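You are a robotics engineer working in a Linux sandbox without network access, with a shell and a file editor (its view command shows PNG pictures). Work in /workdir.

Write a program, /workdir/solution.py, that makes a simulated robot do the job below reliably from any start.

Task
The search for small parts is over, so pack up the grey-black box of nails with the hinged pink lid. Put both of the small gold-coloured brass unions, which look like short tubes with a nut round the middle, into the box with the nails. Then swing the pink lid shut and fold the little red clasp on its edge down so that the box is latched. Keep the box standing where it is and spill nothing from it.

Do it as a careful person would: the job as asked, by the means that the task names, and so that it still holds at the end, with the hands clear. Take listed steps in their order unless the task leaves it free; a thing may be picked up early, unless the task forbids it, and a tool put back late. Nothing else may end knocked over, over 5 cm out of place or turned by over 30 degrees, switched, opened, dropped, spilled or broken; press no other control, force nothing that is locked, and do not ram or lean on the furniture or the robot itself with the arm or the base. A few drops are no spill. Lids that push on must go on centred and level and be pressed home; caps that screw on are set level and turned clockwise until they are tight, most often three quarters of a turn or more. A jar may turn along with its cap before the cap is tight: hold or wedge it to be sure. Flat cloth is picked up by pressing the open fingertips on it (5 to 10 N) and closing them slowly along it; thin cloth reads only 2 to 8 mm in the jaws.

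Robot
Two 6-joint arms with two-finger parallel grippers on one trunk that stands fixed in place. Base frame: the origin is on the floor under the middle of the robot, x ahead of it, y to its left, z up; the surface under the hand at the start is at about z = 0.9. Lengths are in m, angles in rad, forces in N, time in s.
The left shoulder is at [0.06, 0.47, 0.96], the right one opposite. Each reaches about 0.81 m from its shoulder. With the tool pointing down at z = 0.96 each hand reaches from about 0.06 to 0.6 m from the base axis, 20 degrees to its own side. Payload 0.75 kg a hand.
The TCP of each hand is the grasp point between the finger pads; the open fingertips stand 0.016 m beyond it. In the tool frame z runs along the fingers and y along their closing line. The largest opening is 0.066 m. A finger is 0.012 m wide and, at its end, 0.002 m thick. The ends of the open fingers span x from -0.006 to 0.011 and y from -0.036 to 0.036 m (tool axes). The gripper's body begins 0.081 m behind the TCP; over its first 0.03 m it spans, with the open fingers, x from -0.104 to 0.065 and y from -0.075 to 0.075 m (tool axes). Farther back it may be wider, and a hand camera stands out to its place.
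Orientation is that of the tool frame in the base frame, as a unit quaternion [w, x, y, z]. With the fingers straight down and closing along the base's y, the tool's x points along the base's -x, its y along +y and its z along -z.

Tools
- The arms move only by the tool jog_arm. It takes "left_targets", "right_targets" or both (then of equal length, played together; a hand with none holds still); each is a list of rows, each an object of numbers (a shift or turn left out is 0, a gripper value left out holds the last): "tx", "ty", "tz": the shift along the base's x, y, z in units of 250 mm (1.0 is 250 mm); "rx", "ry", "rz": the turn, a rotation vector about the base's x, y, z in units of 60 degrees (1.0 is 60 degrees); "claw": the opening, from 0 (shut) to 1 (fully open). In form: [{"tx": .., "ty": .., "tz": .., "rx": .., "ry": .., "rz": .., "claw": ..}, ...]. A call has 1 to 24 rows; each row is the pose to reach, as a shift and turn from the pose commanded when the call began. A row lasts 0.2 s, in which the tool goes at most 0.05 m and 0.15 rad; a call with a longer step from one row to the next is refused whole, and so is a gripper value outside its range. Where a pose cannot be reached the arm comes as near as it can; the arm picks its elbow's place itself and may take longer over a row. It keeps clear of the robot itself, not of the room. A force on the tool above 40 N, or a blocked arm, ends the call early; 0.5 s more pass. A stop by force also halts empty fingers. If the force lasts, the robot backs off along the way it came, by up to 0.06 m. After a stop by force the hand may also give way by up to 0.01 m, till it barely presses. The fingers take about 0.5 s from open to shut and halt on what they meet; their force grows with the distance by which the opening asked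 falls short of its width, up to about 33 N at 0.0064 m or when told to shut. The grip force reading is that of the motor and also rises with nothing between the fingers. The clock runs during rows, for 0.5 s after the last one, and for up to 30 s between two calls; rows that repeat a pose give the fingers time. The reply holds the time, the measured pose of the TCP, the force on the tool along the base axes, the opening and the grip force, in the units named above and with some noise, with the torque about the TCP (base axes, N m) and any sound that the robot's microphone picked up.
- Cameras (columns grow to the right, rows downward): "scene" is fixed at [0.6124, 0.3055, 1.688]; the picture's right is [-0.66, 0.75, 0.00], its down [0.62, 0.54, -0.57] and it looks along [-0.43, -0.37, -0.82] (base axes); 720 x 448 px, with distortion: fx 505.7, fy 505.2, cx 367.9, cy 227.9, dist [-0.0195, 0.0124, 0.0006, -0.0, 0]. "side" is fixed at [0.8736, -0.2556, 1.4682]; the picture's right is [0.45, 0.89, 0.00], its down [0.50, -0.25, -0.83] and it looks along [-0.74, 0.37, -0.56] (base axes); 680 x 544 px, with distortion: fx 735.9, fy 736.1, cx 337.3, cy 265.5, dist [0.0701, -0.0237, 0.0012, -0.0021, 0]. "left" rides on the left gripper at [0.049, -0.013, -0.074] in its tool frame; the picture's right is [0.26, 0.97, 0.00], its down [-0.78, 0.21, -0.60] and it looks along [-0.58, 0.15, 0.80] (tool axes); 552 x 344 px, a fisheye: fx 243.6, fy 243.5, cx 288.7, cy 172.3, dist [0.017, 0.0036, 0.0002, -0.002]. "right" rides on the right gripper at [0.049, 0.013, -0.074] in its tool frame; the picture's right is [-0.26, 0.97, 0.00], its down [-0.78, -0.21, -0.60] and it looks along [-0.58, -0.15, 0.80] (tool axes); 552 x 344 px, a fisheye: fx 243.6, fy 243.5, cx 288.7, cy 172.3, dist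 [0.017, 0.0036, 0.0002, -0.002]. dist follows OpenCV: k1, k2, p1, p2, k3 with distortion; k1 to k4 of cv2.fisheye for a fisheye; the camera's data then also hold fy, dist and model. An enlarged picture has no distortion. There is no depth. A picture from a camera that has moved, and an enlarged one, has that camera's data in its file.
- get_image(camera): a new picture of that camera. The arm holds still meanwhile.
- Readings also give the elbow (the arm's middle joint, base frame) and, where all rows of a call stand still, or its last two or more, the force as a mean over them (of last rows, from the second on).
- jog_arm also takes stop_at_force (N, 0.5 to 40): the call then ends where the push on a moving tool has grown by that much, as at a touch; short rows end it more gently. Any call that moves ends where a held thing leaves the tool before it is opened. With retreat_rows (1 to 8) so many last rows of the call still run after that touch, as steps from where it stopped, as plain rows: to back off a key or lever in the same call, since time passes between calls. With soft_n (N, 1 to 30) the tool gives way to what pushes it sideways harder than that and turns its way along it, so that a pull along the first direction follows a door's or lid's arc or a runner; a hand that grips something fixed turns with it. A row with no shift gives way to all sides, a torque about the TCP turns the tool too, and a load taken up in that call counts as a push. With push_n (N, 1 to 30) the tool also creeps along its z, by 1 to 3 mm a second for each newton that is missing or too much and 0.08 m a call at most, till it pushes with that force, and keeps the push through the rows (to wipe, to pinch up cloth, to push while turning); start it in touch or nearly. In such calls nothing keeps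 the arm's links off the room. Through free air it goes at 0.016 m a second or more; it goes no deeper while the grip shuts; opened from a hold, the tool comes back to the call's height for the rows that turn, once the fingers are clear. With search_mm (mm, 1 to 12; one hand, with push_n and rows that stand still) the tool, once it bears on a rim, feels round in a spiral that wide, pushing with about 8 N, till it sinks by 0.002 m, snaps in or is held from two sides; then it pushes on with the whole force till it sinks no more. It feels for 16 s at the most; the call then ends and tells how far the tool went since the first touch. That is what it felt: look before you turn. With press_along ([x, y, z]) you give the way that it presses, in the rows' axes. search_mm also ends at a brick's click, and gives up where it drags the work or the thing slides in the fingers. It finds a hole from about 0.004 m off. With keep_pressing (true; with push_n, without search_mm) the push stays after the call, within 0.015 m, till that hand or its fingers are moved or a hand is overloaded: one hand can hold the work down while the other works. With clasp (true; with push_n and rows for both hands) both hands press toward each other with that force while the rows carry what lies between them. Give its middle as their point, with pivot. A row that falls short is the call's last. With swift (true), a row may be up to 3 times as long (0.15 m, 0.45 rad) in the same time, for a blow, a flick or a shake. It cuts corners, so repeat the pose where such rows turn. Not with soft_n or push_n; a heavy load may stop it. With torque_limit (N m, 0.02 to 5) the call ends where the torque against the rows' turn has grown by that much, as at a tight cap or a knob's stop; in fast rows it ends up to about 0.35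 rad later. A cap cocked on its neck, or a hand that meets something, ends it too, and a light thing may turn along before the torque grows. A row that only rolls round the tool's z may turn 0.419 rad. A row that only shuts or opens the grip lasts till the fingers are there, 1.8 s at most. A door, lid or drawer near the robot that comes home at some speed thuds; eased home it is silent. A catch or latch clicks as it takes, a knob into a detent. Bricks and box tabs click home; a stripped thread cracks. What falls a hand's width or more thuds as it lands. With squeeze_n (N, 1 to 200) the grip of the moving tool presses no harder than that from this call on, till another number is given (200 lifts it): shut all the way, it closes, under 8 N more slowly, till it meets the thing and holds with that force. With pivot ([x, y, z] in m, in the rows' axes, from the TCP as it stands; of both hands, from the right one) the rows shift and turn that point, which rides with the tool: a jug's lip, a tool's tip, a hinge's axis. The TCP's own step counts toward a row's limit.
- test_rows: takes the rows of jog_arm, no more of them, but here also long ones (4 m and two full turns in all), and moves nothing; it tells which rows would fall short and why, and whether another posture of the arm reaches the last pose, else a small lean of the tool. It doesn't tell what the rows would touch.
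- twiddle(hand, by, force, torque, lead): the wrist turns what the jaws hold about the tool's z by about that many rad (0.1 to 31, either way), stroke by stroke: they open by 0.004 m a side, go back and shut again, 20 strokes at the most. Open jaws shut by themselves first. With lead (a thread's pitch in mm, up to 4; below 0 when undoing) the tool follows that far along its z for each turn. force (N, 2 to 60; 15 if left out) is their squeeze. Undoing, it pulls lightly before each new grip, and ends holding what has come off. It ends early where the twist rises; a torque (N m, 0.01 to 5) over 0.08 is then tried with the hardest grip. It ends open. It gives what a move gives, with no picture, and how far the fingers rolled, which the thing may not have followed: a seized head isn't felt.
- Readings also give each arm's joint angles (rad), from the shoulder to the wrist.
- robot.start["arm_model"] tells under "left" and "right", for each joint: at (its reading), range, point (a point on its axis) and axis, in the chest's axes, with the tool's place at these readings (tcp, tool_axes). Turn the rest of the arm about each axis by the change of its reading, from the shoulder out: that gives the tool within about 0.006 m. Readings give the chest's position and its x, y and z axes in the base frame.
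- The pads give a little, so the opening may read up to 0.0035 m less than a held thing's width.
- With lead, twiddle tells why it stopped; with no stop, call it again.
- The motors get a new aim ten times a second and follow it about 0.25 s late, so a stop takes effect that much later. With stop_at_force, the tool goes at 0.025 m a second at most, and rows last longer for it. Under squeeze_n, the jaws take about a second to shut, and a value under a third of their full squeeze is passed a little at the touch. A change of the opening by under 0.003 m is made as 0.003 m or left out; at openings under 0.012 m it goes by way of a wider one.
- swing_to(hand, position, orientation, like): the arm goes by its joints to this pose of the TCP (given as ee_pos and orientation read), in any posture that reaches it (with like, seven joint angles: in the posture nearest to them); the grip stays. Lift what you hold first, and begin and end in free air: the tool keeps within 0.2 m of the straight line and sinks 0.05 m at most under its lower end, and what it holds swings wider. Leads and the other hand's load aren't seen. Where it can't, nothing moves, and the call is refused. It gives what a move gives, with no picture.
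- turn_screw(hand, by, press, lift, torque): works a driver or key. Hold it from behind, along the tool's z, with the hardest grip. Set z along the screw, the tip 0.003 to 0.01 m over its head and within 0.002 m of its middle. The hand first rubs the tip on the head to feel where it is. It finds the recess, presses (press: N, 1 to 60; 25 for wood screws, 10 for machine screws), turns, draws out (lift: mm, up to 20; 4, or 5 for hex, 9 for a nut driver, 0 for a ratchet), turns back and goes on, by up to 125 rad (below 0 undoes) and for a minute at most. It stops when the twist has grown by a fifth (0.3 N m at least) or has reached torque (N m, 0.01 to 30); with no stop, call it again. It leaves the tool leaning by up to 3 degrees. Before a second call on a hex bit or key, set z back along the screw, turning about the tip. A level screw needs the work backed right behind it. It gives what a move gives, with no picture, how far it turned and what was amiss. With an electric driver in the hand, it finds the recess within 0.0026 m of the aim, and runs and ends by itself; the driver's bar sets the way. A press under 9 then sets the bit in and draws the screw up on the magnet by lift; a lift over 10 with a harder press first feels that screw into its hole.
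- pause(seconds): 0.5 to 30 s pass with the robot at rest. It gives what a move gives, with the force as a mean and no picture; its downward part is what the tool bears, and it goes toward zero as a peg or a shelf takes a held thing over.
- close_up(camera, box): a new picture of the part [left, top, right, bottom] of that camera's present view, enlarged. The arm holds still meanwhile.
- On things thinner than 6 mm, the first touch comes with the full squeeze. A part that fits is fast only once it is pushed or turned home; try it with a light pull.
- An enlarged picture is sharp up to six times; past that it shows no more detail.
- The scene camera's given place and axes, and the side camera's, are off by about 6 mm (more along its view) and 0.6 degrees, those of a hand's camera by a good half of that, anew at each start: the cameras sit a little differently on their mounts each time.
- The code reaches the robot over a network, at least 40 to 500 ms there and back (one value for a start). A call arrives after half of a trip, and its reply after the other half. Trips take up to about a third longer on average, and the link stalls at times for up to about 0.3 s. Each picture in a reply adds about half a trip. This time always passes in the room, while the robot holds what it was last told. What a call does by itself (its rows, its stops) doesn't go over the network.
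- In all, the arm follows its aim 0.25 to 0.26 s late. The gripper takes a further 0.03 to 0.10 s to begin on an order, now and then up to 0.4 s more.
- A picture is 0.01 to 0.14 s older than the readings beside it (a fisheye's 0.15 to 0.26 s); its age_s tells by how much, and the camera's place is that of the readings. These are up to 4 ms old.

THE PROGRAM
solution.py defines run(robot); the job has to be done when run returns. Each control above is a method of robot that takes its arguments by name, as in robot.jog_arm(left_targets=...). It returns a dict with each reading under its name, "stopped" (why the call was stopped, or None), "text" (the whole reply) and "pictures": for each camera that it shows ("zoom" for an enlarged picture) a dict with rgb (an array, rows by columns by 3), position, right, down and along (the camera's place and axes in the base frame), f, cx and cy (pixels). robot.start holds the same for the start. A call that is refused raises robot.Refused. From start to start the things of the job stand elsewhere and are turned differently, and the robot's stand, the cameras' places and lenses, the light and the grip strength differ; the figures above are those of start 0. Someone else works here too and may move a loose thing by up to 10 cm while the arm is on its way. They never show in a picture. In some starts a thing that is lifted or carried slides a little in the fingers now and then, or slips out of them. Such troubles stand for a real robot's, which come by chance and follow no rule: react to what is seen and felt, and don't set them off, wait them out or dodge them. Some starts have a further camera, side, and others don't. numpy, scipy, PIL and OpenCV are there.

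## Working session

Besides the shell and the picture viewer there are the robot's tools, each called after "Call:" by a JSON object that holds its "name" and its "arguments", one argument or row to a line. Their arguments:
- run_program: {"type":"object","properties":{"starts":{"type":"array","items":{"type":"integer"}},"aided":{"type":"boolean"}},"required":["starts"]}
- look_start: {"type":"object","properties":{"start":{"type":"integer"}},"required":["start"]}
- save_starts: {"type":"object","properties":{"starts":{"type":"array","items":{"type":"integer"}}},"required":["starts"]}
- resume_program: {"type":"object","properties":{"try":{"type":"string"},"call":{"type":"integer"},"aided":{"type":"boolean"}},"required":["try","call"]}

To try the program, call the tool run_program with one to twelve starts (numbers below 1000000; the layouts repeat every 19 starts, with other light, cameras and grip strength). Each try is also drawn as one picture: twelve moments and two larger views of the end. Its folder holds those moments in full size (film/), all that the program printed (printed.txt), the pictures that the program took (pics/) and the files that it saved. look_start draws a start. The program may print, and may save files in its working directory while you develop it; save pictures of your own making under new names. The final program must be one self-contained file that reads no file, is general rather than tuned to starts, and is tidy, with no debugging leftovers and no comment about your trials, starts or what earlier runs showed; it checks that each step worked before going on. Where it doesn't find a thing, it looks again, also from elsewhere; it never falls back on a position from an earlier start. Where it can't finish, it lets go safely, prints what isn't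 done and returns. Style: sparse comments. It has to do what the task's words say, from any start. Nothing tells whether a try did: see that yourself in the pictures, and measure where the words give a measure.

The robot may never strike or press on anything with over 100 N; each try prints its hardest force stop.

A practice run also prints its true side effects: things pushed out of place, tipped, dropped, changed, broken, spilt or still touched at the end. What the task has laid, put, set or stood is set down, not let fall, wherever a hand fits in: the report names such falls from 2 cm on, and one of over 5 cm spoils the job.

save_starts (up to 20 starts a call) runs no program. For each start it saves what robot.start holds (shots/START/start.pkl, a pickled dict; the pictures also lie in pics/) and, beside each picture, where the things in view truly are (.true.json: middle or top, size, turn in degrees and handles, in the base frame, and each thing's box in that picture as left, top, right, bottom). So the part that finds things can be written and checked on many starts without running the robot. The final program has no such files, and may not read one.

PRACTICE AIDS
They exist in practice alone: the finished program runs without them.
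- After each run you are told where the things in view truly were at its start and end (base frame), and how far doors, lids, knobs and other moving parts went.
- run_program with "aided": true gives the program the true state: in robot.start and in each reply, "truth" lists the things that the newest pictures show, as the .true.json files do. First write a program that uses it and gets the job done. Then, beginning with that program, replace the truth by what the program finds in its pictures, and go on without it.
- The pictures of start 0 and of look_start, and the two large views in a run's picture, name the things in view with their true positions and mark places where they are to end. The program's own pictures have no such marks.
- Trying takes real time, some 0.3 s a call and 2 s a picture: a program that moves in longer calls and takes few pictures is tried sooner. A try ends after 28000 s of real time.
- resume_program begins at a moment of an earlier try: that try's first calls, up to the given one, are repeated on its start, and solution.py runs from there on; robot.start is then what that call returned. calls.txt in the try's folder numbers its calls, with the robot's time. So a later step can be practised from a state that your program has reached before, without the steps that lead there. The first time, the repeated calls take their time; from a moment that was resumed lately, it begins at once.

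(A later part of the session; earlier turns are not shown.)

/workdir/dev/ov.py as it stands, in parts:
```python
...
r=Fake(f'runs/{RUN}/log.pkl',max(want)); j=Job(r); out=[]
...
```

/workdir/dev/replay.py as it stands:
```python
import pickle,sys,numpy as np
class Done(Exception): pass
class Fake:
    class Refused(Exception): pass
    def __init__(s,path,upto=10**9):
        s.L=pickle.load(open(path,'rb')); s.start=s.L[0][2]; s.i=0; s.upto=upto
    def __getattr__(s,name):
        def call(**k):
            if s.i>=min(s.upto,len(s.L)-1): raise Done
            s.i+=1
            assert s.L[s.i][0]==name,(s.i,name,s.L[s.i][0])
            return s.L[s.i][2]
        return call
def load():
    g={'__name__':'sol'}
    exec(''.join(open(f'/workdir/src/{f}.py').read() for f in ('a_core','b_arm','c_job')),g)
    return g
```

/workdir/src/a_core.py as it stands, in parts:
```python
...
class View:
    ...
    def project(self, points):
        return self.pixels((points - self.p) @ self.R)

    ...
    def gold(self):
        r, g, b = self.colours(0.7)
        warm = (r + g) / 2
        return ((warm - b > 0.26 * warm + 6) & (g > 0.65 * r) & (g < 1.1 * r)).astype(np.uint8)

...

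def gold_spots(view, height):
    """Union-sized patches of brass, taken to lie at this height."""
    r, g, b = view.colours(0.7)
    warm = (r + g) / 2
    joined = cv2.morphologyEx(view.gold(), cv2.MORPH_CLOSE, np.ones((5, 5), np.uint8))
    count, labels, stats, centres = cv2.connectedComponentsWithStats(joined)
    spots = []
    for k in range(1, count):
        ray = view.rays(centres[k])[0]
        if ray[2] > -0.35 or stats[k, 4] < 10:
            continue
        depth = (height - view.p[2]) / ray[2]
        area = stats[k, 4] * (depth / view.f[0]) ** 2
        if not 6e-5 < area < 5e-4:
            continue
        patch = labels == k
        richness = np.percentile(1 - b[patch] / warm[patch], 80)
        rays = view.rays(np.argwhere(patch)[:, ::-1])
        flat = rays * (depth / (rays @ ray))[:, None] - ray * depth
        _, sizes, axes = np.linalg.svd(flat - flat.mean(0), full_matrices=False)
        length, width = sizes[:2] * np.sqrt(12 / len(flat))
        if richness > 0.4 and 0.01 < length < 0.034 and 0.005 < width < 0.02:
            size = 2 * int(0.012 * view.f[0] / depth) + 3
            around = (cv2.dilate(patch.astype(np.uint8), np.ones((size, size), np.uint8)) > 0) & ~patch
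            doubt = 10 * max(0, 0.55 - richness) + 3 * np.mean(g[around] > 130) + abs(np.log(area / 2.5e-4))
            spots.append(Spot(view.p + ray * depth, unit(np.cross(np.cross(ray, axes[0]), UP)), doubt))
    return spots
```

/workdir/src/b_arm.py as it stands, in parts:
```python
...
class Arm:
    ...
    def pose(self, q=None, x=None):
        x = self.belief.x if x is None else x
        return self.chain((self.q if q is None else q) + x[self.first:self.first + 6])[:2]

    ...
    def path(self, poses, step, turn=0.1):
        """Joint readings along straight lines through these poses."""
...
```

Call:
{"name": "run_program", "arguments": {
  "starts": [100,101,102,103,104,105,106,107],
  "aided": false
}}

```text
start 100: the program ran to its end; ended at 242 s after 116 calls; force stops 0; side effects: none; picture: runs/036_start100/film.png
truly, at the start (base frame, m): brass union middle [0.276, 0.144, 0.906], turned -33.0 degrees; nail box middle [0.359, -0.03, 0.917], turned -90.0 degrees; brass union middle [0.411, -0.196, 0.906], turned -94.0 degrees; nail box lid middle [0.454, -0.03, 0.935], turned to 166.0 degrees (shut 0.0, open 166.0); nail box clasp middle [0.507, -0.03, 0.953], turned to 60.0 degrees (shut 0.0, open 60.0); rusty nail middle [0.332, -0.093, 0.906], turned -87.0 degrees; rusty nail middle [0.343, -0.096, 0.91], turned -120.0 degrees; rusty nail middle [0.337, -0.079, 0.91], turned -128.0 degrees; rusty nail middle [0.339, 0.034, 0.914], turned -65.0 degrees; rusty nail middle [0.341, -0.094, 0.906], turned 91.0 degrees; rusty nail middle [0.357, -0.095, 0.913], turned 116.0 degrees; rusty nail middle [0.343, 0.025, 0.917], turned -128.0 degrees; rusty nail middle [0.355, -0.086, 0.909], turned 67.0 degrees; rusty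 nail middle [0.364, -0.092, 0.913], turned -69.0 degrees; rusty nail middle [0.347, -0.086, 0.906], turned -82.0 degrees; rusty nail middle [0.328, 0.032, 0.906], turned -88.0 degrees
truly, at the end (base frame, m): brass union middle [0.335, -0.106, 0.915], turned -10.0 degrees; nail box middle [0.364, -0.033, 0.917], turned -92.0 degrees; brass union middle [0.339, -0.067, 0.913], turned -49.0 degrees; nail box lid middle [0.365, -0.033, 0.946], turned to -0.0 degrees (shut 0.0, open 166.0); nail box clasp middle [0.317, -0.031, 0.933], turned to -0.0 degrees (shut 0.0, open 60.0); vice jaw middle [0.235, -0.65, 0.97], slid to 0.0 (shut 0.0, open 0.08); vice screw bar middle [0.16, -0.65, 0.946], turned to 0.0 degrees (shut 0.0, open 200.0); rusty nail middle [0.357, -0.108, 0.912], turned 116.0 degrees; rusty nail middle [0.347, -0.097, 0.909], turned -121.0 degrees; rusty nail middle [0.346, -0.096, 0.906], turned 91.0 degrees; rusty nail middle [0.337, -0.096, 0.906], turned -86.0 degrees; rusty nail middle [0.378, -0.099, 0.912], turned 95.0 degrees; rusty nail middle [0.368, -0.095, 0.912], turned -72.0 degrees; rusty nail middle [0.364, -0.095, 0.906], turned 92.0 degrees; rusty nail middle [0.388, -0.101, 0.912], turned -122.0 degrees; rusty nail middle [0.364, -0.094, 0.909], turned -109.0 degrees
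truly, parts that move: nail box lid turns from 0 (shut) to 166 (open) degrees: 166 at the start, -0 to 166 on the way, -0 at the end; nail box clasp turns from 0 (shut) to 60 (open) degrees: 60 at the start, -0 to 60 on the way, -0 at the end; vice jaw slides from 0 (shut) to 80 (open) mm: 0 at the start, 0 to 0 on the way, 0 at the end; vice screw bar turns from 0 (shut) to 200 (open) degrees: 0 at the start, 0 to 0 on the way, 0 at the end; counting scale tare button slides from 0 (shut) to 2 (open) mm: -0 at the start, -0 to -0 on the way, -0 at the end
[36] let_go l w0.013 at [-20.8 -79.7  21.4] tilt 35  -> 
[39] count_inside [array([-26. , -74.7,  18. ])]
[72] let_go r w0.013 at [-24.1 -46.1  20.4] tilt 1  -> 
[76] count_inside [array([-26.9, -44.8,  18. ]), array([-21.7, -78.5,  18. ])]
   >> 88 ['heard: thud']
   >> 108 ['heard: click']
[115] clasp_angle 1
Both unions are in the box, and the box is shut and latched.

start 101: the program ran to its end; ended at 216 s after 110 calls; force stops 0; side effects: none; picture: runs/036_start101/film.png
truly, at the start (base frame, m): brass union middle [0.292, 0.22, 0.906], turned 113.0 degrees; nail box middle [0.359, -0.03, 0.917], turned -90.0 degrees; brass union middle [0.318, -0.181, 0.906], turned 15.0 degrees; nail box lid middle [0.454, -0.03, 0.935], turned to 166.0 degrees (shut 0.0, open 166.0); nail box clasp middle [0.507, -0.03, 0.953], turned to 60.0 degrees (shut 0.0, open 60.0); rusty nail middle [0.357, -0.095, 0.913], turned 116.0 degrees; rusty nail middle [0.343, -0.096, 0.91], turned -120.0 degrees; rusty nail middle [0.341, -0.094, 0.906], turned 91.0 degrees; rusty nail middle [0.332, -0.093, 0.906], turned -87.0 degrees; rusty nail middle [0.339, 0.034, 0.914], turned -65.0 degrees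; rusty nail middle [0.364, -0.092, 0.913], turned -69.0 degrees; rusty nail middle [0.375, -0.095, 0.912], turned 96.0 degrees; rusty nail middle [0.343, 0.025, 0.917], turned -128.0 degrees; rusty nail middle [0.355, -0.086, 0.909], turned 67.0 degrees; rusty nail middle [0.337, -0.079, 0.91], turned -128.0 degrees; rusty nail middle [0.361, -0.091, 0.91], turned -104.0 degrees
truly, at the end (base frame, m): brass union middle [0.336, -0.105, 0.916], turned 169.0 degrees; nail box middle [0.364, -0.032, 0.917], turned -91.0 degrees; brass union middle [0.337, -0.077, 0.916], turned 7.0 degrees; nail box lid middle [0.365, -0.032, 0.946], turned to -0.0 degrees (shut 0.0, open 166.0); nail box clasp middle [0.317, -0.031, 0.933], turned to -0.0 degrees (shut 0.0, open 60.0); vice jaw middle [0.234, -0.65, 0.97], slid to 0.0 (shut 0.0, open 0.08); vice screw bar middle [0.16, -0.65, 0.946], turned to 0.0 degrees (shut 0.0, open 200.0); rusty nail middle [0.361, -0.105, 0.912], turned 133.0 degrees; rusty nail middle [0.345, -0.096, 0.906], turned 90.0 degrees; rusty nail middle [0.345, -0.096, 0.909], turned -124.0 degrees; rusty nail middle [0.378, -0.098, 0.912], turned 98.0 degrees; rusty nail middle [0.336, -0.094, 0.906], turned -88.0 degrees; rusty nail middle [0.367, -0.094, 0.912], turned -70.0 degrees; rusty nail middle [0.363, -0.093, 0.909], turned -107.0 degrees; rusty nail middle [0.39, -0.1, 0.91], turned -120.0 degrees; rusty nail middle [0.359, -0.088, 0.909], turned 70.0 degrees
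truly, parts that move: nail box lid turns from 0 (shut) to 166 (open) degrees: 166 at the start, -0 to 166 on the way, -0 at the end; nail box clasp turns from 0 (shut) to 60 (open) degrees: 60 at the start, -0 to 60 on the way, -0 at the end; vice jaw slides from 0 (shut) to 80 (open) mm: 0 at the start, 0 to 0 on the way, 0 at the end; vice screw bar turns from 0 (shut) to 200 (open) degrees: 0 at the start, 0 to 0 on the way, 0 at the end
[39] let_go l w0.013 at [-20.2 -78.5  26.1] tilt 36  -> 
[42] count_inside [array([-25.2, -72.4,  18. ])]
[62] let_go r w0.0124 at [-23.5 -46.6  20.1] tilt 0  -> 
[65] count_inside [array([-27.4, -45.5,  18. ]), array([-27.8, -72.7,  18. ])]
   >> 77 ['heard: thud']
   >> 102 ['heard: click']
[109] clasp_angle 1
Both unions are in the box, and the box is shut and latched.

start 102: the program ran to its end; ended at 235 s after 120 calls; force stops 0; side effects: none; picture: runs/036_start102/film.png
truly, at the start (base frame, m): brass union middle [0.459, 0.125, 0.906], turned 20.0 degrees; nail box middle [0.359, -0.03, 0.917], turned -90.0 degrees; brass union middle [0.496, -0.213, 0.906], turned 62.0 degrees; nail box lid middle [0.454, -0.03, 0.935], turned to 166.0 degrees (shut 0.0, open 166.0); nail box clasp middle [0.507, -0.03, 0.953], turned to 60.0 degrees (shut 0.0, open 60.0); rusty nail middle [0.339, 0.034, 0.914], turned -65.0 degrees; rusty nail middle [0.343, 0.025, 0.917], turned -128.0 degrees; rusty nail middle [0.359, 0.033, 0.916], turned 45.0 degrees; rusty nail middle [0.328, 0.032, 0.906], turned -88.0 degrees; rusty nail middle [0.338, 0.03, 0.909], turned -124.0 degrees; rusty nail middle [0.357, -0.095, 0.913], turned 116.0 degrees; rusty nail middle [0.352, 0.029, 0.913], turned 120.0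 degrees; rusty nail middle [0.343, -0.096, 0.91], turned -120.0 degrees; rusty nail middle [0.349, 0.029, 0.91], turned 67.0 degrees; rusty nail middle [0.339, 0.03, 0.906], turned 93.0 degrees; rusty nail middle [0.364, -0.092, 0.913], turned -69.0 degrees
truly, at the end (base frame, m): brass union middle [0.336, -0.081, 0.915], turned -2.0 degrees; nail box middle [0.363, -0.032, 0.917], turned -91.0 degrees; brass union middle [0.34, -0.108, 0.916], turned 9.0 degrees; nail box lid middle [0.364, -0.032, 0.946], turned to -0.0 degrees (shut 0.0, open 166.0); nail box clasp middle [0.317, -0.031, 0.933], turned to -0.0 degrees (shut 0.0, open 60.0); vice jaw middle [0.234, -0.65, 0.97], slid to 0.0 (shut 0.0, open 0.08); vice screw bar middle [0.16, -0.65, 0.946], turned to 0.0 degrees (shut 0.0, open 200.0); rusty nail middle [0.362, -0.099, 0.912], turned 113.0 degrees; rusty nail middle [0.344, -0.097, 0.909], turned -125.0 degrees; rusty nail middle [0.344, -0.095, 0.906], turned 90.0 degrees; rusty nail middle [0.378, -0.098, 0.912], turned 96.0 degrees; rusty nail middle [0.335, -0.094, 0.906], turned -89.0 degrees; rusty nail middle [0.365, -0.095, 0.906], turned 92.0 degrees; rusty nail middle [0.368, -0.094, 0.912], turned -69.0 degrees; rusty nail middle [0.389, -0.101, 0.912], turned -121.0 degrees; rusty nail middle [0.358, -0.089, 0.909], turned 70.0 degrees
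truly, parts that move: nail box lid turns from 0 (shut) to 166 (open) degrees: 166 at the start, -0 to 166 on the way, -0 at the end; nail box clasp turns from 0 (shut) to 60 (open) degrees: 60 at the start, -0 to 60 on the way, -0 at the end; vice jaw slides from 0 (shut) to 80 (open) mm: 0 at the start, 0 to 0 on the way, 0 at the end; vice screw bar turns from 0 (shut) to 200 (open) degrees: 0 at the start, 0 to 0 on the way, 0 at the end; counting scale tare button slides from 0 (shut) to 2 (open) mm: -0 at the start, -0 to -0 on the way, -0 at the end
[48] let_go r w0.013 at [-23.6 -74.6  18.6] tilt 0  -> 
[51] count_inside [array([-23.2, -74.9,  18. ])]
[74] let_go l w0.013 at [-24.7 -50.6  23. ] tilt 25  -> 
[77] count_inside [array([-23. , -72.9,  18. ]), array([-24.6, -48.3,  18. ])]
   >> 88 ['heard: thud']
   >> 112 ['heard: click']
[119] clasp_angle 1
Both unions are in the box, and the box is shut and latched.

start 103: the program ran to its end; ended at 249 s after 122 calls; force stops 0; side effects: none; picture: runs/036_start103/film.png
truly, at the start (base frame, m): brass union middle [0.295, 0.067, 0.906], turned 93.0 degrees; nail box middle [0.358, -0.08, 0.917], turned -90.0 degrees; brass union middle [0.367, -0.244, 0.906], turned 104.0 degrees; nail box lid middle [0.454, -0.08, 0.935], turned to 166.0 degrees (shut 0.0, open 166.0); nail box clasp middle [0.507, -0.08, 0.953], turned to 60.0 degrees (shut 0.0, open 60.0); rusty nail middle [0.357, -0.145, 0.913], turned 116.0 degrees; rusty nail middle [0.343, -0.146, 0.91], turned -120.0 degrees; rusty nail middle [0.375, -0.145, 0.912], turned 96.0 degrees; rusty nail middle [0.364, -0.142, 0.913], turned -69.0 degrees; rusty nail middle [0.341, -0.144, 0.906], turned 91.0 degrees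; rusty nail middle [0.332, -0.143, 0.906], turned -87.0 degrees; rusty nail middle [0.383, -0.146, 0.913], turned -130.0 degrees; rusty nail middle [0.361, -0.141, 0.91], turned -104.0 degrees; rusty nail middle [0.355, -0.136, 0.909], turned 67.0 degrees; rusty nail middle [0.361, -0.142, 0.906], turned 95.0 degrees; rusty nail middle [0.351, -0.14, 0.906], turned -84.0 degrees
truly, at the end (base frame, m): brass union middle [0.338, -0.154, 0.914], turned 158.0 degrees; nail box middle [0.365, -0.082, 0.917], turned -91.0 degrees; brass union middle [0.347, -0.135, 0.914], turned 63.0 degrees; nail box lid middle [0.366, -0.082, 0.946], turned to -0.0 degrees (shut 0.0, open 166.0); nail box clasp middle [0.319, -0.081, 0.933], turned to -0.0 degrees (shut 0.0, open 60.0); rusty nail middle [0.365, -0.154, 0.912], turned 113.0 degrees; vice jaw middle [0.234, -0.7, 0.97], slid to 0.0 (shut 0.0, open 0.08); rusty nail middle [0.349, -0.145, 0.906], turned 92.0 degrees; rusty nail middle [0.337, -0.144, 0.906], turned -88.0 degrees; rusty nail middle [0.379, -0.148, 0.912], turned 97.0 degrees; rusty nail middle [0.37, -0.143, 0.912], turned -72.0 degrees; rusty nail middle [0.361, -0.138, 0.909], turned 72.0 degrees; rusty nail middle [0.365, -0.143, 0.909], turned -106.0 degrees; rusty nail middle [0.391, -0.15, 0.911], turned -122.0 degrees; rusty nail middle [0.342, -0.128, 0.91], turned -130.0 degrees; rusty nail middle [0.385, -0.134, 0.912], turned 74.0 degrees
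truly, parts that move: nail box lid turns from 0 (shut) to 166 (open) degrees: 166 at the start, -0 to 166 on the way, -0 at the end; nail box clasp turns from 0 (shut) to 60 (open) degrees: 60 at the start, -0 to 60 on the way, -0 at the end; vice jaw slides from 0 (shut) to 80 (open) mm: 0 at the start, 0 to 0 on the way, 0 at the end
[33] let_go l w0.0 at [-63.8 145.5  -3.3] tilt 0  -> 
[36] count_inside []
[56] let_go l w0.013 at [-23.  -78.4  22. ] tilt 40  -> 
[59] count_inside [array([-26.1, -73.8,  18. ])]
[80] let_go r w0.013 at [-14.8 -50.5  21.2] tilt 0  -> 
[84] count_inside [array([-28.1, -69.2,  18. ]), array([-18.8, -47.9,  18. ])]
   >> 96 ['heard: thud']
   >> 114 ['heard: click']
[121] clasp_angle 6
Both unions are in the box, and the box is shut and latched.

start 104: the program ran to its end; ended at 244 s after 104 calls; force stops 0; side effects: none; picture: runs/036_start104/film.png
truly, at the start (base frame, m): brass union middle [0.335, 0.156, 0.906], turned 113.0 degrees; nail box middle [0.359, -0.03, 0.917], turned -90.0 degrees; brass union middle [0.381, -0.324, 0.906], turned 123.0 degrees; nail box lid middle [0.454, -0.03, 0.935], turned to 166.0 degrees (shut 0.0, open 166.0); nail box clasp middle [0.507, -0.03, 0.953], turned to 60.0 degrees (shut 0.0, open 60.0); rusty nail middle [0.343, 0.025, 0.917], turned -128.0 degrees; rusty nail middle [0.339, 0.034, 0.914], turned -65.0 degrees; rusty nail middle [0.359, 0.033, 0.916], turned 45.0 degrees; rusty nail middle [0.338, 0.03, 0.909], turned -124.0 degrees; rusty nail middle [0.328, 0.032, 0.906], turned -88.0 degrees; rusty nail middle [0.352, 0.03, 0.913], turned 120.0 degrees; rusty nail middle [0.349, 0.029, 0.91], turned 67.0 degrees; rusty nail middle [0.339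, 0.03, 0.906], turned 93.0 degrees; rusty nail middle [0.366, 0.027, 0.913], turned -77.0 degrees; rusty nail middle [0.348, 0.027, 0.906], turned -85.0 degrees; rusty nail middle [0.358, 0.029, 0.909], turned -106.0 degrees
truly, at the end (base frame, m): brass union middle [0.343, -0.107, 0.915], turned 164.0 degrees; nail box middle [0.363, -0.031, 0.917], turned -91.0 degrees; brass union middle [0.336, -0.079, 0.915], turned 180.0 degrees; nail box lid middle [0.364, -0.031, 0.946], turned to -0.0 degrees (shut 0.0, open 166.0); nail box clasp middle [0.317, -0.03, 0.933], turned to -0.0 degrees (shut 0.0, open 60.0); vice jaw middle [0.235, -0.65, 0.97], slid to 0.0 (shut 0.0, open 0.08); vice screw bar middle [0.16, -0.65, 0.946], turned to 0.0 degrees (shut 0.0, open 200.0); rusty nail middle [0.359, -0.102, 0.912], turned 135.0 degrees; rusty nail middle [0.344, -0.094, 0.909], turned -130.0 degrees; rusty nail middle [0.38, -0.097, 0.912], turned 97.0 degrees; rusty nail middle [0.336, -0.093, 0.906], turned -88.0 degrees; rusty nail middle [0.369, -0.093, 0.912], turned -67.0 degrees; rusty nail middle [0.361, -0.089, 0.909], turned 79.0 degrees; rusty nail middle [0.39, -0.099, 0.912], turned -119.0 degrees; rusty nail middle [0.365, -0.092, 0.909], turned -101.0 degrees; rusty nail middle [0.357, -0.091, 0.906], turned -82.0 degrees
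truly, parts that move: nail box lid turns from 0 (shut) to 166 (open) degrees: 166 at the start, -0 to 166 on the way, -0 at the end; nail box clasp turns from 0 (shut) to 60 (open) degrees: 60 at the start, -0 to 60 on the way, -0 at the end; vice jaw slides from 0 (shut) to 80 (open) mm: 0 at the start, 0 to 0 on the way, 0 at the end; vice screw bar turns from 0 (shut) to 200 (open) degrees: 0 at the start, 0 to 0 on the way, 0 at the end; counting scale tare button slides from 0 (shut) to 2 (open) mm: -0 at the start, -0 to -0 on the way, -0 at the end
[39] let_go l w0.0129 at [-19.  -77.1  25. ] tilt 35  -> 
[42] count_inside [array([-21.9, -73.7,  18. ])]
[62] let_go r w0.0129 at [-23.9 -46.6  18.2] tilt 0  -> 
[65] count_inside [array([-24. , -75.6,  18. ]), array([-26.4, -49.8,  18. ])]
   >> 77 ['heard: thud']
   >> 96 ['heard: click']
[103] clasp_angle 4
Both unions are in the box, and the box is shut and latched.

start 105: the program ran to its end; ended at 126 s after 62 calls; force stops 0; side effects: none; picture: runs/036_start105/film.png
truly, at the start (base frame, m): brass union middle [0.556, 0.176, 0.906], turned 77.0 degrees; nail box middle [0.408, -0.08, 0.917], turned -90.0 degrees; brass union middle [0.463, -0.251, 0.906], turned 51.0 degrees; nail box lid middle [0.504, -0.08, 0.935], turned to 166.0 degrees (shut 0.0, open 166.0); nail box clasp middle [0.557, -0.08, 0.953], turned to 60.0 degrees (shut 0.0, open 60.0); rusty nail middle [0.382, -0.143, 0.906], turned -87.0 degrees; rusty nail middle [0.393, -0.146, 0.91], turned -120.0 degrees; rusty nail middle [0.387, -0.129, 0.91], turned -128.0 degrees; rusty nail middle [0.391, -0.144, 0.906], turned 91.0 degrees; rusty nail middle [0.407, -0.145, 0.913], turned 116.0 degrees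; rusty nail middle [0.405, -0.136, 0.909], turned 67.0 degrees; rusty nail middle [0.414, -0.142, 0.913], turned -69.0 degrees; rusty nail middle [0.397, -0.136, 0.906], turned -82.0 degrees; rusty nail middle [0.401, -0.141, 0.906], turned -84.0 degrees; rusty nail middle [0.411, -0.141, 0.91], turned -104.0 degrees; rusty nail middle [0.425, -0.145, 0.912], turned 96.0 degrees
truly, at the end (base frame, m): brass union middle [0.389, -0.133, 0.919], turned 146.0 degrees; nail box middle [0.408, -0.08, 0.917], turned -90.0 degrees; brass union middle [0.383, -0.154, 0.914], turned 28.0 degrees; nail box lid middle [0.504, -0.08, 0.935], turned to 166.0 degrees (shut 0.0, open 166.0); nail box clasp middle [0.557, -0.08, 0.953], turned to 60.0 degrees (shut 0.0, open 60.0); rusty nail middle [0.388, -0.129, 0.91], turned -127.0 degrees; rusty nail middle [0.414, -0.141, 0.912], turned -68.0 degrees; rusty nail middle [0.396, -0.147, 0.91], turned -111.0 degrees; rusty nail middle [0.406, -0.146, 0.912], turned 120.0 degrees; rusty nail middle [0.405, -0.138, 0.909], turned 73.0 degrees; rusty nail middle [0.397, -0.136, 0.906], turned -82.0 degrees; rusty nail middle [0.411, -0.141, 0.909], turned -104.0 degrees; rusty nail middle [0.402, -0.141, 0.906], turned -84.0 degrees; rusty nail middle [0.391, -0.144, 0.906], turned 91.0 degrees; rusty nail middle [0.392, -0.083, 0.913], turned 101.0 degrees; rusty nail middle [0.43, -0.132, 0.912], turned 71.0 degrees
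truly, parts that move: nail box lid turns from 0 (shut) to 166 (open) degrees: 166 at the start, 166 to 166 on the way, 166 at the end; nail box clasp turns from 0 (shut) to 60 (open) degrees: 60 at the start, 60 to 60 on the way, 60 at the end; vice jaw slides from 0 (shut) to 80 (open) mm: 0 at the start, 0 to 0 on the way, 0 at the end; vice screw bar turns from 0 (shut) to 200 (open) degrees: 0 at the start, 0 to 0 on the way, 0 at the end
[35] let_go r w0.013 at [-24.5 -73.6  20.9] tilt 0  -> 
[38] count_inside [array([-25. , -71.9,  18. ])]
[62] let_go l w0.013 at [-19.7 -51.6  22.6] tilt 39  -> 
Held up: the left arm cannot reach a pose that it needs
Held up: the left arm cannot reach a pose that it needs
Held up: the left arm cannot reach a pose that it needs
Held up: the left arm cannot reach a pose that it needs
Not done: put both unions into the box, shut the lid, latch the clasp, take the hands away

start 106: the program ran to its end; ended at 227 s after 141 calls; force stops 0; side effects: none; picture: runs/036_start106/film.png
truly, at the start (base frame, m): brass union middle [0.414, 0.192, 0.906], turned 29.0 degrees; nail box middle [0.359, -0.03, 0.917], turned -90.0 degrees; brass union middle [0.285, -0.256, 0.906], turned -83.0 degrees; nail box lid middle [0.454, -0.03, 0.935], turned to 166.0 degrees (shut 0.0, open 166.0); nail box clasp middle [0.507, -0.03, 0.953], turned to 60.0 degrees (shut 0.0, open 60.0); rusty nail middle [0.337, -0.079, 0.91], turned -128.0 degrees; rusty nail middle [0.332, -0.093, 0.906], turned -87.0 degrees; rusty nail middle [0.343, -0.096, 0.91], turned -120.0 degrees; rusty nail middle [0.357, -0.095, 0.913], turned 116.0 degrees; rusty nail middle [0.341, -0.094, 0.906], turned 91.0 degrees; rusty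 nail middle [0.355, -0.086, 0.909], turned 67.0 degrees; rusty nail middle [0.364, -0.092, 0.913], turned -69.0 degrees; rusty nail middle [0.347, -0.086, 0.906], turned -82.0 degrees; rusty nail middle [0.352, -0.09, 0.906], turned -84.0 degrees; rusty nail middle [0.361, -0.091, 0.91], turned -104.0 degrees; rusty nail middle [0.342, -0.033, 0.913], turned 101.0 degrees
truly, at the end (base frame, m): brass union middle [0.333, -0.105, 0.916], turned -4.0 degrees; nail box middle [0.358, -0.03, 0.917], turned -90.0 degrees; brass union middle [0.285, -0.256, 0.906], turned -83.0 degrees; nail box lid middle [0.454, -0.03, 0.935], turned to 166.0 degrees (shut 0.0, open 166.0); nail box clasp middle [0.507, -0.03, 0.953], turned to 60.0 degrees (shut 0.0, open 60.0); vice jaw middle [0.234, -0.65, 0.97], slid to 0.0 (shut 0.0, open 0.08); vice screw bar middle [0.16, -0.65, 0.946], turned to 0.0 degrees (shut 0.0, open 200.0); rusty nail middle [0.355, -0.097, 0.912], turned 124.0 degrees; rusty nail middle [0.342, -0.095, 0.909], turned -121.0 degrees; rusty nail middle [0.341, -0.094, 0.906], turned 91.0 degrees; rusty nail middle [0.375, -0.095, 0.912], turned 96.0 degrees; rusty nail middle [0.332, -0.093, 0.906], turned -87.0 degrees; rusty nail middle [0.361, -0.092, 0.906], turned 95.0 degrees; rusty nail middle [0.364, -0.092, 0.912], turned -68.0 degrees; rusty nail middle [0.383, -0.096, 0.913], turned -130.0 degrees; rusty nail middle [0.361, -0.091, 0.91], turned -105.0 degrees
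truly, parts that move: nail box lid turns from 0 (shut) to 166 (open) degrees: 166 at the start, 166 to 166 on the way, 166 at the end; nail box clasp turns from 0 (shut) to 60 (open) degrees: 60 at the start, 60 to 60 on the way, 60 at the end; vice jaw slides from 0 (shut) to 80 (open) mm: 0 at the start, 0 to 0 on the way, 0 at the end; vice screw bar turns from 0 (shut) to 200 (open) degrees: 0 at the start, 0 to 0 on the way, 0 at the end; counting scale tare button slides from 0 (shut) to 2 (open) mm: -0 at the start, -0 to -0 on the way, -0 at the end; middle right small parts cabinet drawer slides from 0 (shut) to 125 (open) mm: 0 at the start, 0 to 0 on the way, 0 at the end
[37] let_go l w0.013 at [-23.6 -77.4  21.2] tilt 30  -> 
[40] count_inside [array([-25.5, -73.2,  18. ])]
Held up: only 1 of the two unions got into the box
Held up: only 1 of the two unions got into the box
Not done: put both unions into the box, shut the lid, latch the clasp, take the hands away

start 107: the program ran to its end; ended at 242 s after 110 calls; force stops 0; side effects: none; picture: runs/036_start107/film.png
truly, at the start (base frame, m): brass union middle [0.276, 0.006, 0.906], turned 150.0 degrees; nail box middle [0.359, -0.08, 0.917], turned -90.0 degrees; brass union middle [0.407, -0.321, 0.906], turned 112.0 degrees; nail box lid middle [0.454, -0.08, 0.935], turned to 166.0 degrees (shut 0.0, open 166.0); nail box clasp middle [0.507, -0.08, 0.953], turned to 60.0 degrees (shut 0.0, open 60.0); rusty nail middle [0.357, -0.145, 0.913], turned 116.0 degrees; rusty nail middle [0.343, -0.146, 0.91], turned -120.0 degrees; rusty nail middle [0.337, -0.129, 0.91], turned -128.0 degrees; rusty nail middle [0.332, -0.143, 0.906], turned -87.0 degrees;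 rusty nail middle [0.364, -0.142, 0.913], turned -69.0 degrees; rusty nail middle [0.341, -0.144, 0.906], turned 91.0 degrees; rusty nail middle [0.355, -0.136, 0.909], turned 67.0 degrees; rusty nail middle [0.361, -0.141, 0.91], turned -104.0 degrees; rusty nail middle [0.375, -0.145, 0.912], turned 96.0 degrees; rusty nail middle [0.352, -0.14, 0.906], turned -84.0 degrees; rusty nail middle [0.347, -0.136, 0.906], turned -82.0 degrees
truly, at the end (base frame, m): brass union middle [0.339, -0.141, 0.917], turned 155.0 degrees; nail box middle [0.363, -0.081, 0.917], turned -91.0 degrees; brass union middle [0.346, -0.164, 0.913], turned 127.0 degrees; nail box lid middle [0.365, -0.081, 0.946], turned to -0.0 degrees (shut 0.0, open 166.0); nail box clasp middle [0.317, -0.08, 0.933], turned to -0.0 degrees (shut 0.0, open 60.0); rusty nail middle [0.36, -0.146, 0.912], turned 108.0 degrees; rusty nail middle [0.339, -0.144, 0.906], turned 83.0 degrees; rusty nail middle [0.341, -0.142, 0.909], turned -138.0 degrees; rusty nail middle [0.333, -0.143, 0.906], turned -89.0 degrees; rusty nail middle [0.377, -0.147, 0.912], turned 96.0 degrees; rusty nail middle [0.366, -0.143, 0.912], turned -69.0 degrees; vice jaw middle [0.235, -0.7, 0.97], slid to 0.0 (shut 0.0, open 0.08); rusty nail middle [0.364, -0.142, 0.909], turned -106.0 degrees; rusty nail middle [0.355, -0.141, 0.906], turned -85.0 degrees; rusty nail middle [0.389, -0.15, 0.911], turned -122.0 degrees; rusty nail middle [0.36, -0.134, 0.909], turned 69.0 degrees
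truly, parts that move: nail box lid turns from 0 (shut) to 166 (open) degrees: 166 at the start, -0 to 166 on the way, -0 at the end; nail box clasp turns from 0 (shut) to 60 (open) degrees: 60 at the start, -0 to 60 on the way, -0 at the end; vice jaw slides from 0 (shut) to 80 (open) mm: 0 at the start, 0 to 0 on the way, 0 at the end
[36] let_go r w0.013 at [-15.4 -79.7  20.3] tilt 0  -> 
[40] count_inside [array([-18.1, -81.9,  18. ])]
[68] let_go l w0.013 at [-19.4 -56.5  25.1] tilt 40  -> 
[71] count_inside [array([-22., -63.,  18.]), array([-17. , -83.4,  18. ])]
   >> 82 ['heard: thud']
   >> 102 ['heard: click']
[109] clasp_angle 1
Both unions are in the box, and the box is shut and latched.
```

```bash
cd /workdir && cat > /tmp/a.py <<'EOF'
import sys; sys.path.insert(0,'dev')
from replay import *
import traceback
np.set_printoptions(suppress=True,precision=3,linewidth=200)
g=load(); r=Fake('runs/036_start105/log.pkl')
old=g['Job'].attempt
def att(s,step):
    try: step()
    except g['Trouble'] as t:
        traceback.print_exc(); a=s.arms[0]; print(a.q, a.limits.T, a.pose()[0], s.belief.x[:6]); raise Done
    return True
g['Job'].attempt=att
try: g['run'](r)
except Done: pass
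for l in r.L[-8:]: print(l[0], l[2]['left_joint angles'], l[2]['left_ee_pos'])
EOF
python3 /tmp/a.py; ls runs/036_start106/pics | head -80; cat dev/ov.py
```

```text
[ 1.077  0.768  0.815 -0.026  0.84   0.59 ] [[-3.054 -1.815  0.035 -3.054 -1.833 -3.054]
 [ 3.054  1.222  3.107  3.054  2.199  3.054]] [ 0.389 -0.131  0.961] [-0.007  0.002 -0.001  0.013  0.034 -0.049]
jog_arm [0.316, 0.632, 0.0, 1.047, 0.501, 1.311, -1.328] [0.56, 0.2089, 0.961]
jog_arm [0.316, 0.621, 0.0, 1.047, 0.497, 1.309, -1.321] [0.5602, 0.2094, 0.9666]
jog_arm [0.977, 0.641, 0.0, 1.07, 0.099, 0.747, 0.248] [0.4125, -0.0767, 0.9687]
jog_arm [1.093, 0.771, 0.0, 0.845, -0.077, 0.829, 0.604] [0.3827, -0.1285, 0.9669]
000_left.json
000_left.png
000_right.json
000_right.png
000_scene.json
000_scene.png
000_side.json
000_side.png
002_scene.json
002_scene.png
003_side.json
003_side.png
007_left.json
007_left.png
011_left.json
011_left.png
016_right.json
016_right.png
020_right.json
020_right.png
023_scene.json
023_scene.png
024_side.json
024_side.png
027_left.json
027_left.png
031_left.json
031_left.png
043_left.json
043_left.png
051_left.json
051_left.png
054_scene.json
054_scene.png
055_side.json
055_side.png
058_right.json
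058_right.png
062_right.json
062_right.png
066_right.json
066_right.png
069_right.json
069_right.png
074_left.json
074_left.png
078_left.json
078_left.png
083_right.json
083_right.png
086_right.json
086_right.png
090_right.json
090_right.png
093_right.json
093_right.png
098_left.json
098_left.png
101_left.json
101_left.png
106_right.json
106_right.png
109_right.json
109_right.png
112_scene.json
112_scene.png
113_side.json
113_side.png
116_right.json
116_right.png
120_right.json
120_right.png
123_right.json
123_right.png
128_left.json
128_left.png
133_right.json
133_right.png
137_left.json
137_left.png
import sys; sys.path.insert(0,'dev')
from replay import *
import cv2
RUN=sys.argv[1]; want=[int(a) for a in sys.argv[2:]]
g={'__name__':'sol'}; src=open(f'runs/{RUN}/solution.py').read(); exec(src[:src.index('VERBOSE=')] if 'VERBOSE=' in src else src,g); globals().update(g)

np.set_printoptions(suppress=True,precision=1,linewidth=200)
r=Fake(f'runs/{RUN}/log.pkl',max(want)); j=Job(r); out=[]
old=Body.look
def look(s,arm,*a,**k):
    v,f=old(s,arm,*a,**k)
    if r.i in want:
        print(r.i,f,'x',s.belief.x[arm.first:arm.first+12]*1e3,'tip-raw',(arm.pose()[0]-arm.chain(arm.q)[0])*1e3)
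        pts=s.belief.to_base(box_edges(s.belief.to_box(v.p),s.lid_angle)[0]); uv=v.project(pts)
        lo=np.maximum(uv.min(0)-15,0).astype(int); hi=np.minimum(uv.max(0)+15,v.rgb.shape[1::-1]).astype(int)
        if (hi-lo).min()<30: lo,hi=np.array([0,0]),np.array(v.rgb.shape[1::-1])
        k=min(660/(hi-lo)[0],500/(hi-lo)[1]); im=cv2.resize(v.rgb[lo[1]:hi[1],lo[0]:hi[0]],None,fx=k,fy=k,interpolation=cv2.INTER_CUBIC).clip(0,255).astype(np.uint8)
        p,R=arm.pose(); uv=np.vstack([uv,v.project(p+finger_edges(arm.opening)[0]@R.T)])
        for u in uv: cv2.circle(im,tuple(((u-lo+.5)*k-.5).round().astype(int).tolist()),1,(0,255,0),-1)
        o=np.zeros((500,660,3),np.uint8); o[:im.shape[0],:im.shape[1]]=im[:500,:660]; out.append(o)
    return v,f
Body.look=look
try: j.survey(); j.pack(); j.shut_lid(); j.latch()
except Done: pass
out+= [0*out[0]]*(len(out)%2)
cv2.imwrite('v/a.png',np.vstack([np.hstack(out[i:i+2]) for i in range(0,len(out),2)])[...,::-1])Traceback (most recent call last):
  File "/tmp/a.py", line 8, in att
    try: step()
         ~~~~^^
  File "<string>", line 1012, in pack
  File "<string>", line 815, in count_inside
  File "<string>", line 784, in study_box
  File "<string>", line 632, in travel
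  File "<string>", line 618, in overhead
  File "<string>", line 532, in path
sol.Trouble: the left arm cannot reach a pose that it needs
Traceback (most recent call last):
  File "/tmp/a.py", line 15, in <module>
    for l in r.L[-8:]: print(l[0], l[2]['left_joint angles'], l[2]['left_ee_pos'])
                                   ~~~~^^^^^^^^^^^^^^^^^^^^^
KeyError: 'left_joint angles'
```

View /workdir/runs/036_start106/film.png

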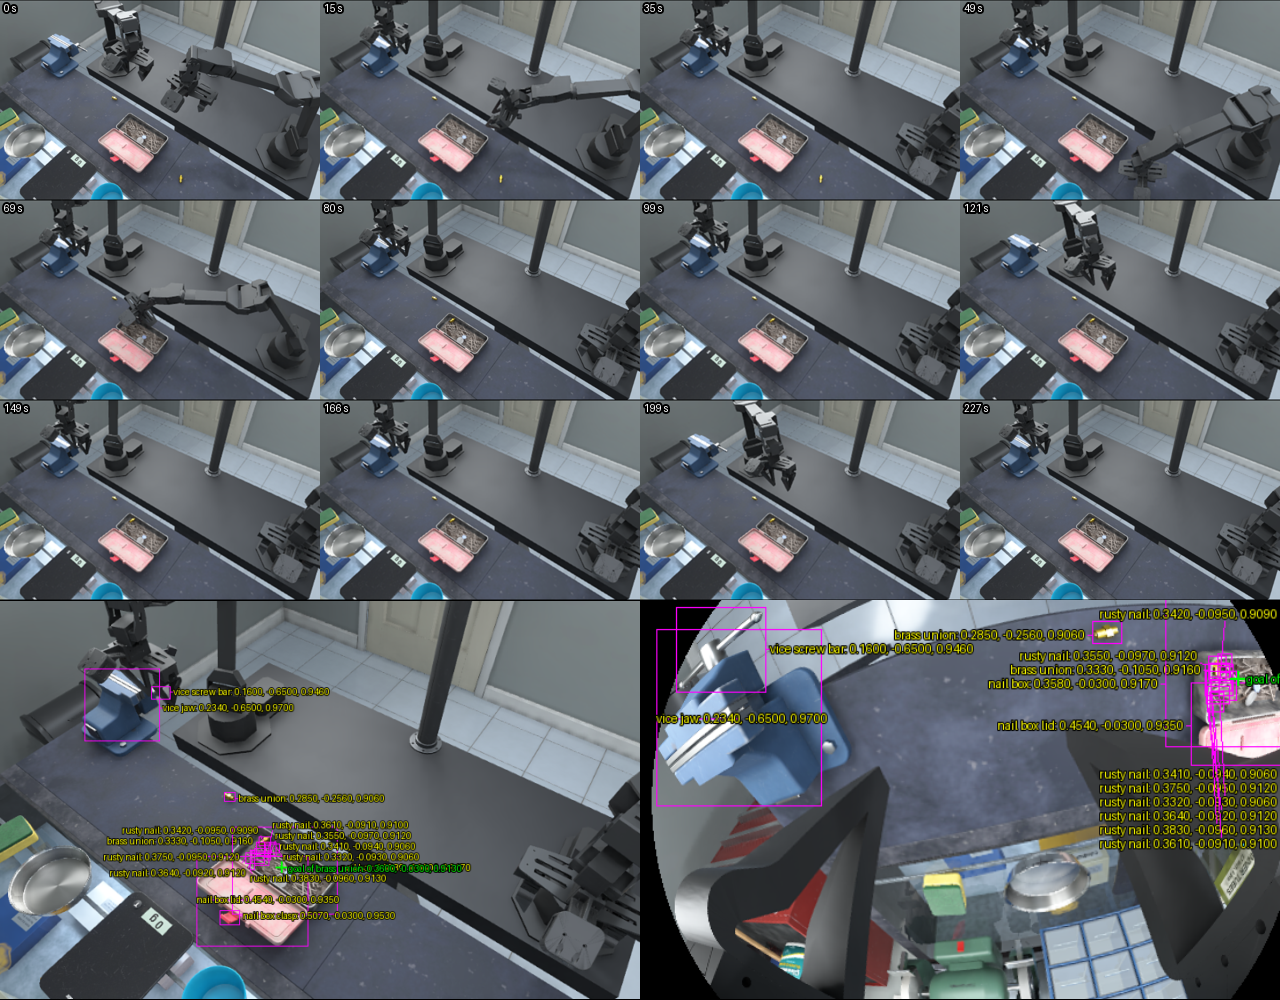

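```bash
cd /workdir && cat > /tmp/b.py <<'EOF'
import sys; sys.path.insert(0,'dev')
from replay import *
import cv2
np.set_printoptions(suppress=True,precision=3,linewidth=200)
g=load(); r=Fake('runs/036_start106/log.pkl',95)
old=g['gold_spots']; out=[]
def gs(view,h):
    s=old(view,h); uv=view.project(np.array([0.285,-0.256,0.906]))
    print(r.i,r.L[r.i][1],uv.round(),[(x.middle,round(x.doubt,2)) for x in s])
    u,v=uv.astype(int)
    if r.i>40 and 20<u<view.rgb.shape[1]-20 and 20<v<view.rgb.shape[0]-20:
        h=min(45,u,v); c=view.rgb[v-h:v+h,u-h:u+h].astype(np.uint8); m=view.gold()[v-h:v+h,u-h:u+h]
        c=cv2.resize(c,(270,270),interpolation=cv2.INTER_NEAREST); m=cv2.resize(m*255,(270,270),interpolation=cv2.INTER_NEAREST)
        cv2.putText(c,str(r.i),(3,20),0,0.7,(255,255,255)); out.append(np.vstack([c,np.dstack([m]*3)]))
    return s
g['gold_spots']=gs
try: g['run'](r)
except Done: pass
cv2.imwrite('v/a.png',np.hstack(out)[...,::-1])
EOF
python3 /tmp/b.py
```

```text
18 {'camera': 'scene'} [255. 218.] [(array([ 0.289, -0.246,  0.907]), np.float64(2.01)), (array([ 0.673, -0.313,  0.907]), np.float64(2.51)), (array([ 0.79 , -0.317,  0.907]), np.float64(1.95)), (array([0.413, 0.195, 0.907]), np.float64(0.69))]
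19 {'camera': 'side'} [371. 474.] [(array([0.413, 0.183, 0.907]), np.float64(0.12)), (array([ 0.637, -0.248,  0.907]), np.float64(2.28)), (array([ 0.284, -0.263,  0.907]), np.float64(0.37))]
22 {'camera': 'left'} [ 21. 157.] [(array([0.41 , 0.188, 0.907]), np.float64(0.09))]
25 {'camera': 'left'} [  86. -154.] [(array([0.409, 0.187, 0.907]), np.float64(0.28))]
42 {'camera': 'scene'} [255. 218.] [(array([ 0.289, -0.246,  0.907]), np.float64(2.04)), (array([ 0.328, -0.105,  0.907]), np.float64(0.47)), (array([ 0.673, -0.312,  0.907]), np.float64(2.52)), (array([ 0.789, -0.317,  0.907]), np.float64(1.95))]
43 {'camera': 'side'} [371. 474.] [(array([ 0.637, -0.248,  0.907]), np.float64(2.32)), (array([ 0.286, -0.264,  0.907]), np.float64(0.17))]
46 {'camera': 'right'} [296.  74.] []
49 {'camera': 'right'} [278.  57.] []
52 {'camera': 'right'} [ 330. -125.] [(array([ 0.629, -0.299,  0.907]), np.float64(4.06))]
55 {'camera': 'right'} [322.  41.] []
59 {'camera': 'left'} [40. 61.] [(array([ 0.28 , -0.251,  0.906]), np.float64(1.79)), (array([ 0.331, -0.109,  0.906]), np.float64(2.16))]
62 {'camera': 'left'} [ 50. -33.] [(array([ 0.564, -0.054,  0.906]), np.float64(2.36))]
66 {'camera': 'right'} [236.  49.] [(array([ 0.566, -0.281,  0.907]), np.float64(4.36))]
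69 {'camera': 'right'} [194. -88.] [(array([ 0.583, -0.293,  0.907]), np.float64(3.94)), (array([ 0.617, -0.285,  0.907]), np.float64(3.88))]
72 {'camera': 'right'} [107. 113.] []
75 {'camera': 'right'} [21.  3.] []
79 {'camera': 'left'} [ 0. 56.] [(array([ 0.331, -0.115,  0.907]), np.float64(1.49))]
82 {'camera': 'left'} [-3. -7.] [(array([ 0.585, -0.038,  0.907]), np.float64(2.1))]
86 {'camera': 'right'} [376.  33.] []
89 {'camera': 'right'} [ 339. -112.] []
Held up: only 1 of the two unions got into the box
91 {'camera': 'scene'} [255. 218.] [(array([ 0.289, -0.246,  0.907]), np.float64(2.03)), (array([ 0.328, -0.105,  0.907]), np.float64(0.47)), (array([ 0.673, -0.312,  0.907]), np.float64(2.49)), (array([ 0.789, -0.317,  0.907]), np.float64(1.97))]
92 {'camera': 'side'} [371. 474.] [(array([ 0.637, -0.248,  0.907]), np.float64(2.27))]
95 {'camera': 'right'} [279.  57.] []
```

View /workdir/v/a.png

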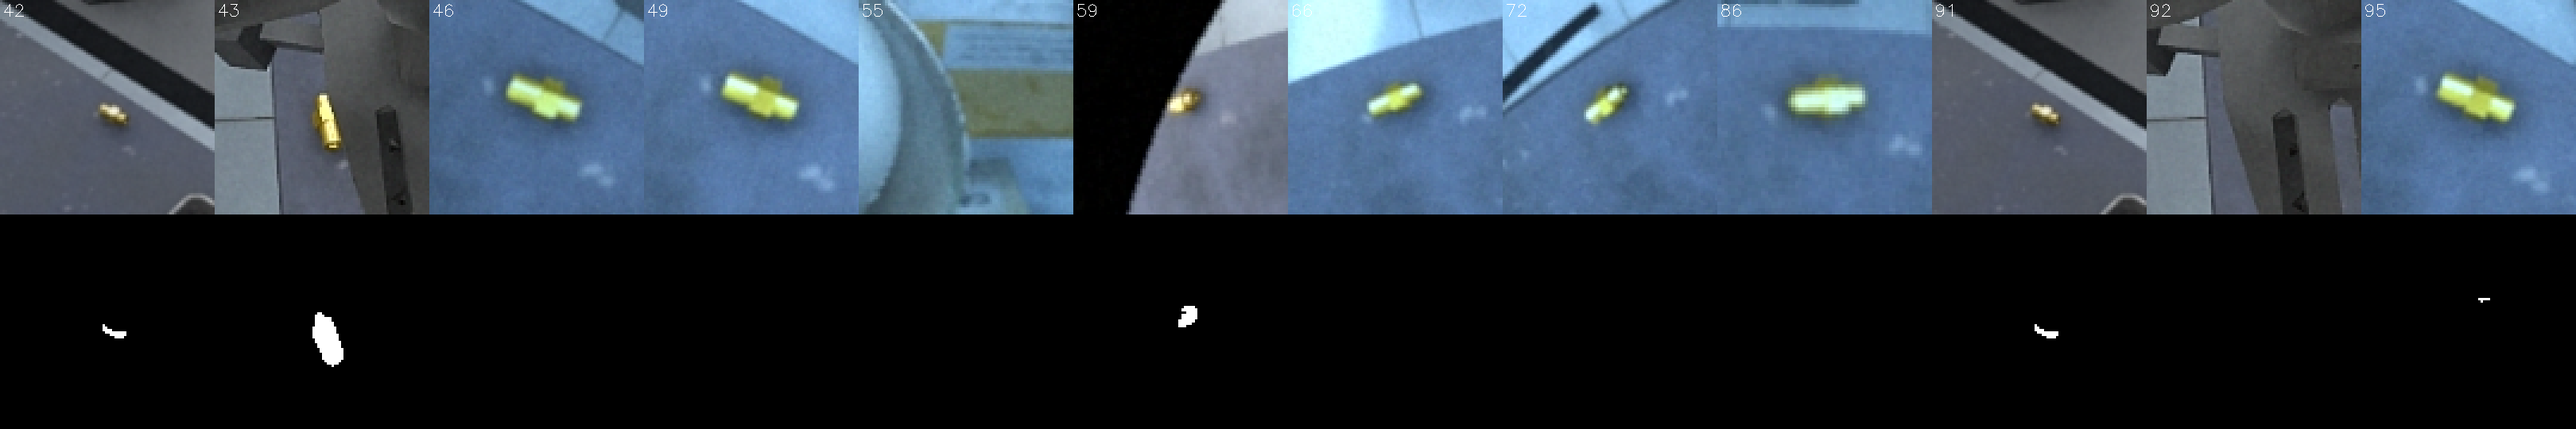

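Call:
{"name": "save_starts", "arguments": {
  "starts": [200,201,202,203,204,205,206,207,208,209,210,211,212,213,214,215,216,217,218,219]
}}

```text
shots/200: start.pkl, pics/000_scene.true.json, pics/000_right.true.json, pics/000_left.true.json, pics/000_side.true.json
shots/201: start.pkl, pics/000_scene.true.json, pics/000_right.true.json, pics/000_left.true.json, pics/000_side.true.json
shots/202: start.pkl, pics/000_scene.true.json, pics/000_right.true.json, pics/000_left.true.json, pics/000_side.true.json
shots/203: start.pkl, pics/000_scene.true.json, pics/000_right.true.json, pics/000_left.true.json, pics/000_side.true.json
shots/204: start.pkl, pics/000_scene.true.json, pics/000_right.true.json, pics/000_left.true.json, pics/000_side.true.json
shots/205: start.pkl, pics/000_scene.true.json, pics/000_right.true.json, pics/000_left.true.json, pics/000_side.true.json
shots/206: start.pkl, pics/000_scene.true.json, pics/000_right.true.json, pics/000_left.true.json, pics/000_side.true.json
shots/207: start.pkl, pics/000_scene.true.json, pics/000_right.true.json, pics/000_left.true.json, pics/000_side.true.json
shots/208: start.pkl, pics/000_scene.true.json, pics/000_right.true.json, pics/000_left.true.json, pics/000_side.true.json
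shots/209: start.pkl, pics/000_scene.true.json, pics/000_right.true.json, pics/000_left.true.json, pics/000_side.true.json
shots/210: start.pkl, pics/000_scene.true.json, pics/000_right.true.json, pics/000_left.true.json, pics/000_side.true.json
shots/211: start.pkl, pics/000_scene.true.json, pics/000_right.true.json, pics/000_left.true.json, pics/000_side.true.json
shots/212: start.pkl, pics/000_scene.true.json, pics/000_right.true.json, pics/000_left.true.json, pics/000_side.true.json
shots/213: start.pkl, pics/000_scene.true.json, pics/000_right.true.json, pics/000_left.true.json, pics/000_side.true.json
shots/214: start.pkl, pics/000_scene.true.json, pics/000_right.true.json, pics/000_left.true.json, pics/000_side.true.json
shots/215: start.pkl, pics/000_scene.true.json, pics/000_right.true.json, pics/000_left.true.json, pics/000_side.true.json
shots/216: start.pkl, pics/000_scene.true.json, pics/000_right.true.json, pics/000_left.true.json, pics/000_side.true.json
shots/217: start.pkl, pics/000_scene.true.json, pics/000_right.true.json, pics/000_left.true.json, pics/000_side.true.json
shots/218: start.pkl, pics/000_scene.true.json, pics/000_right.true.json, pics/000_left.true.json, pics/000_side.true.json
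shots/219: start.pkl, pics/000_scene.true.json, pics/000_right.true.json, pics/000_left.true.json, pics/000_side.true.json
```

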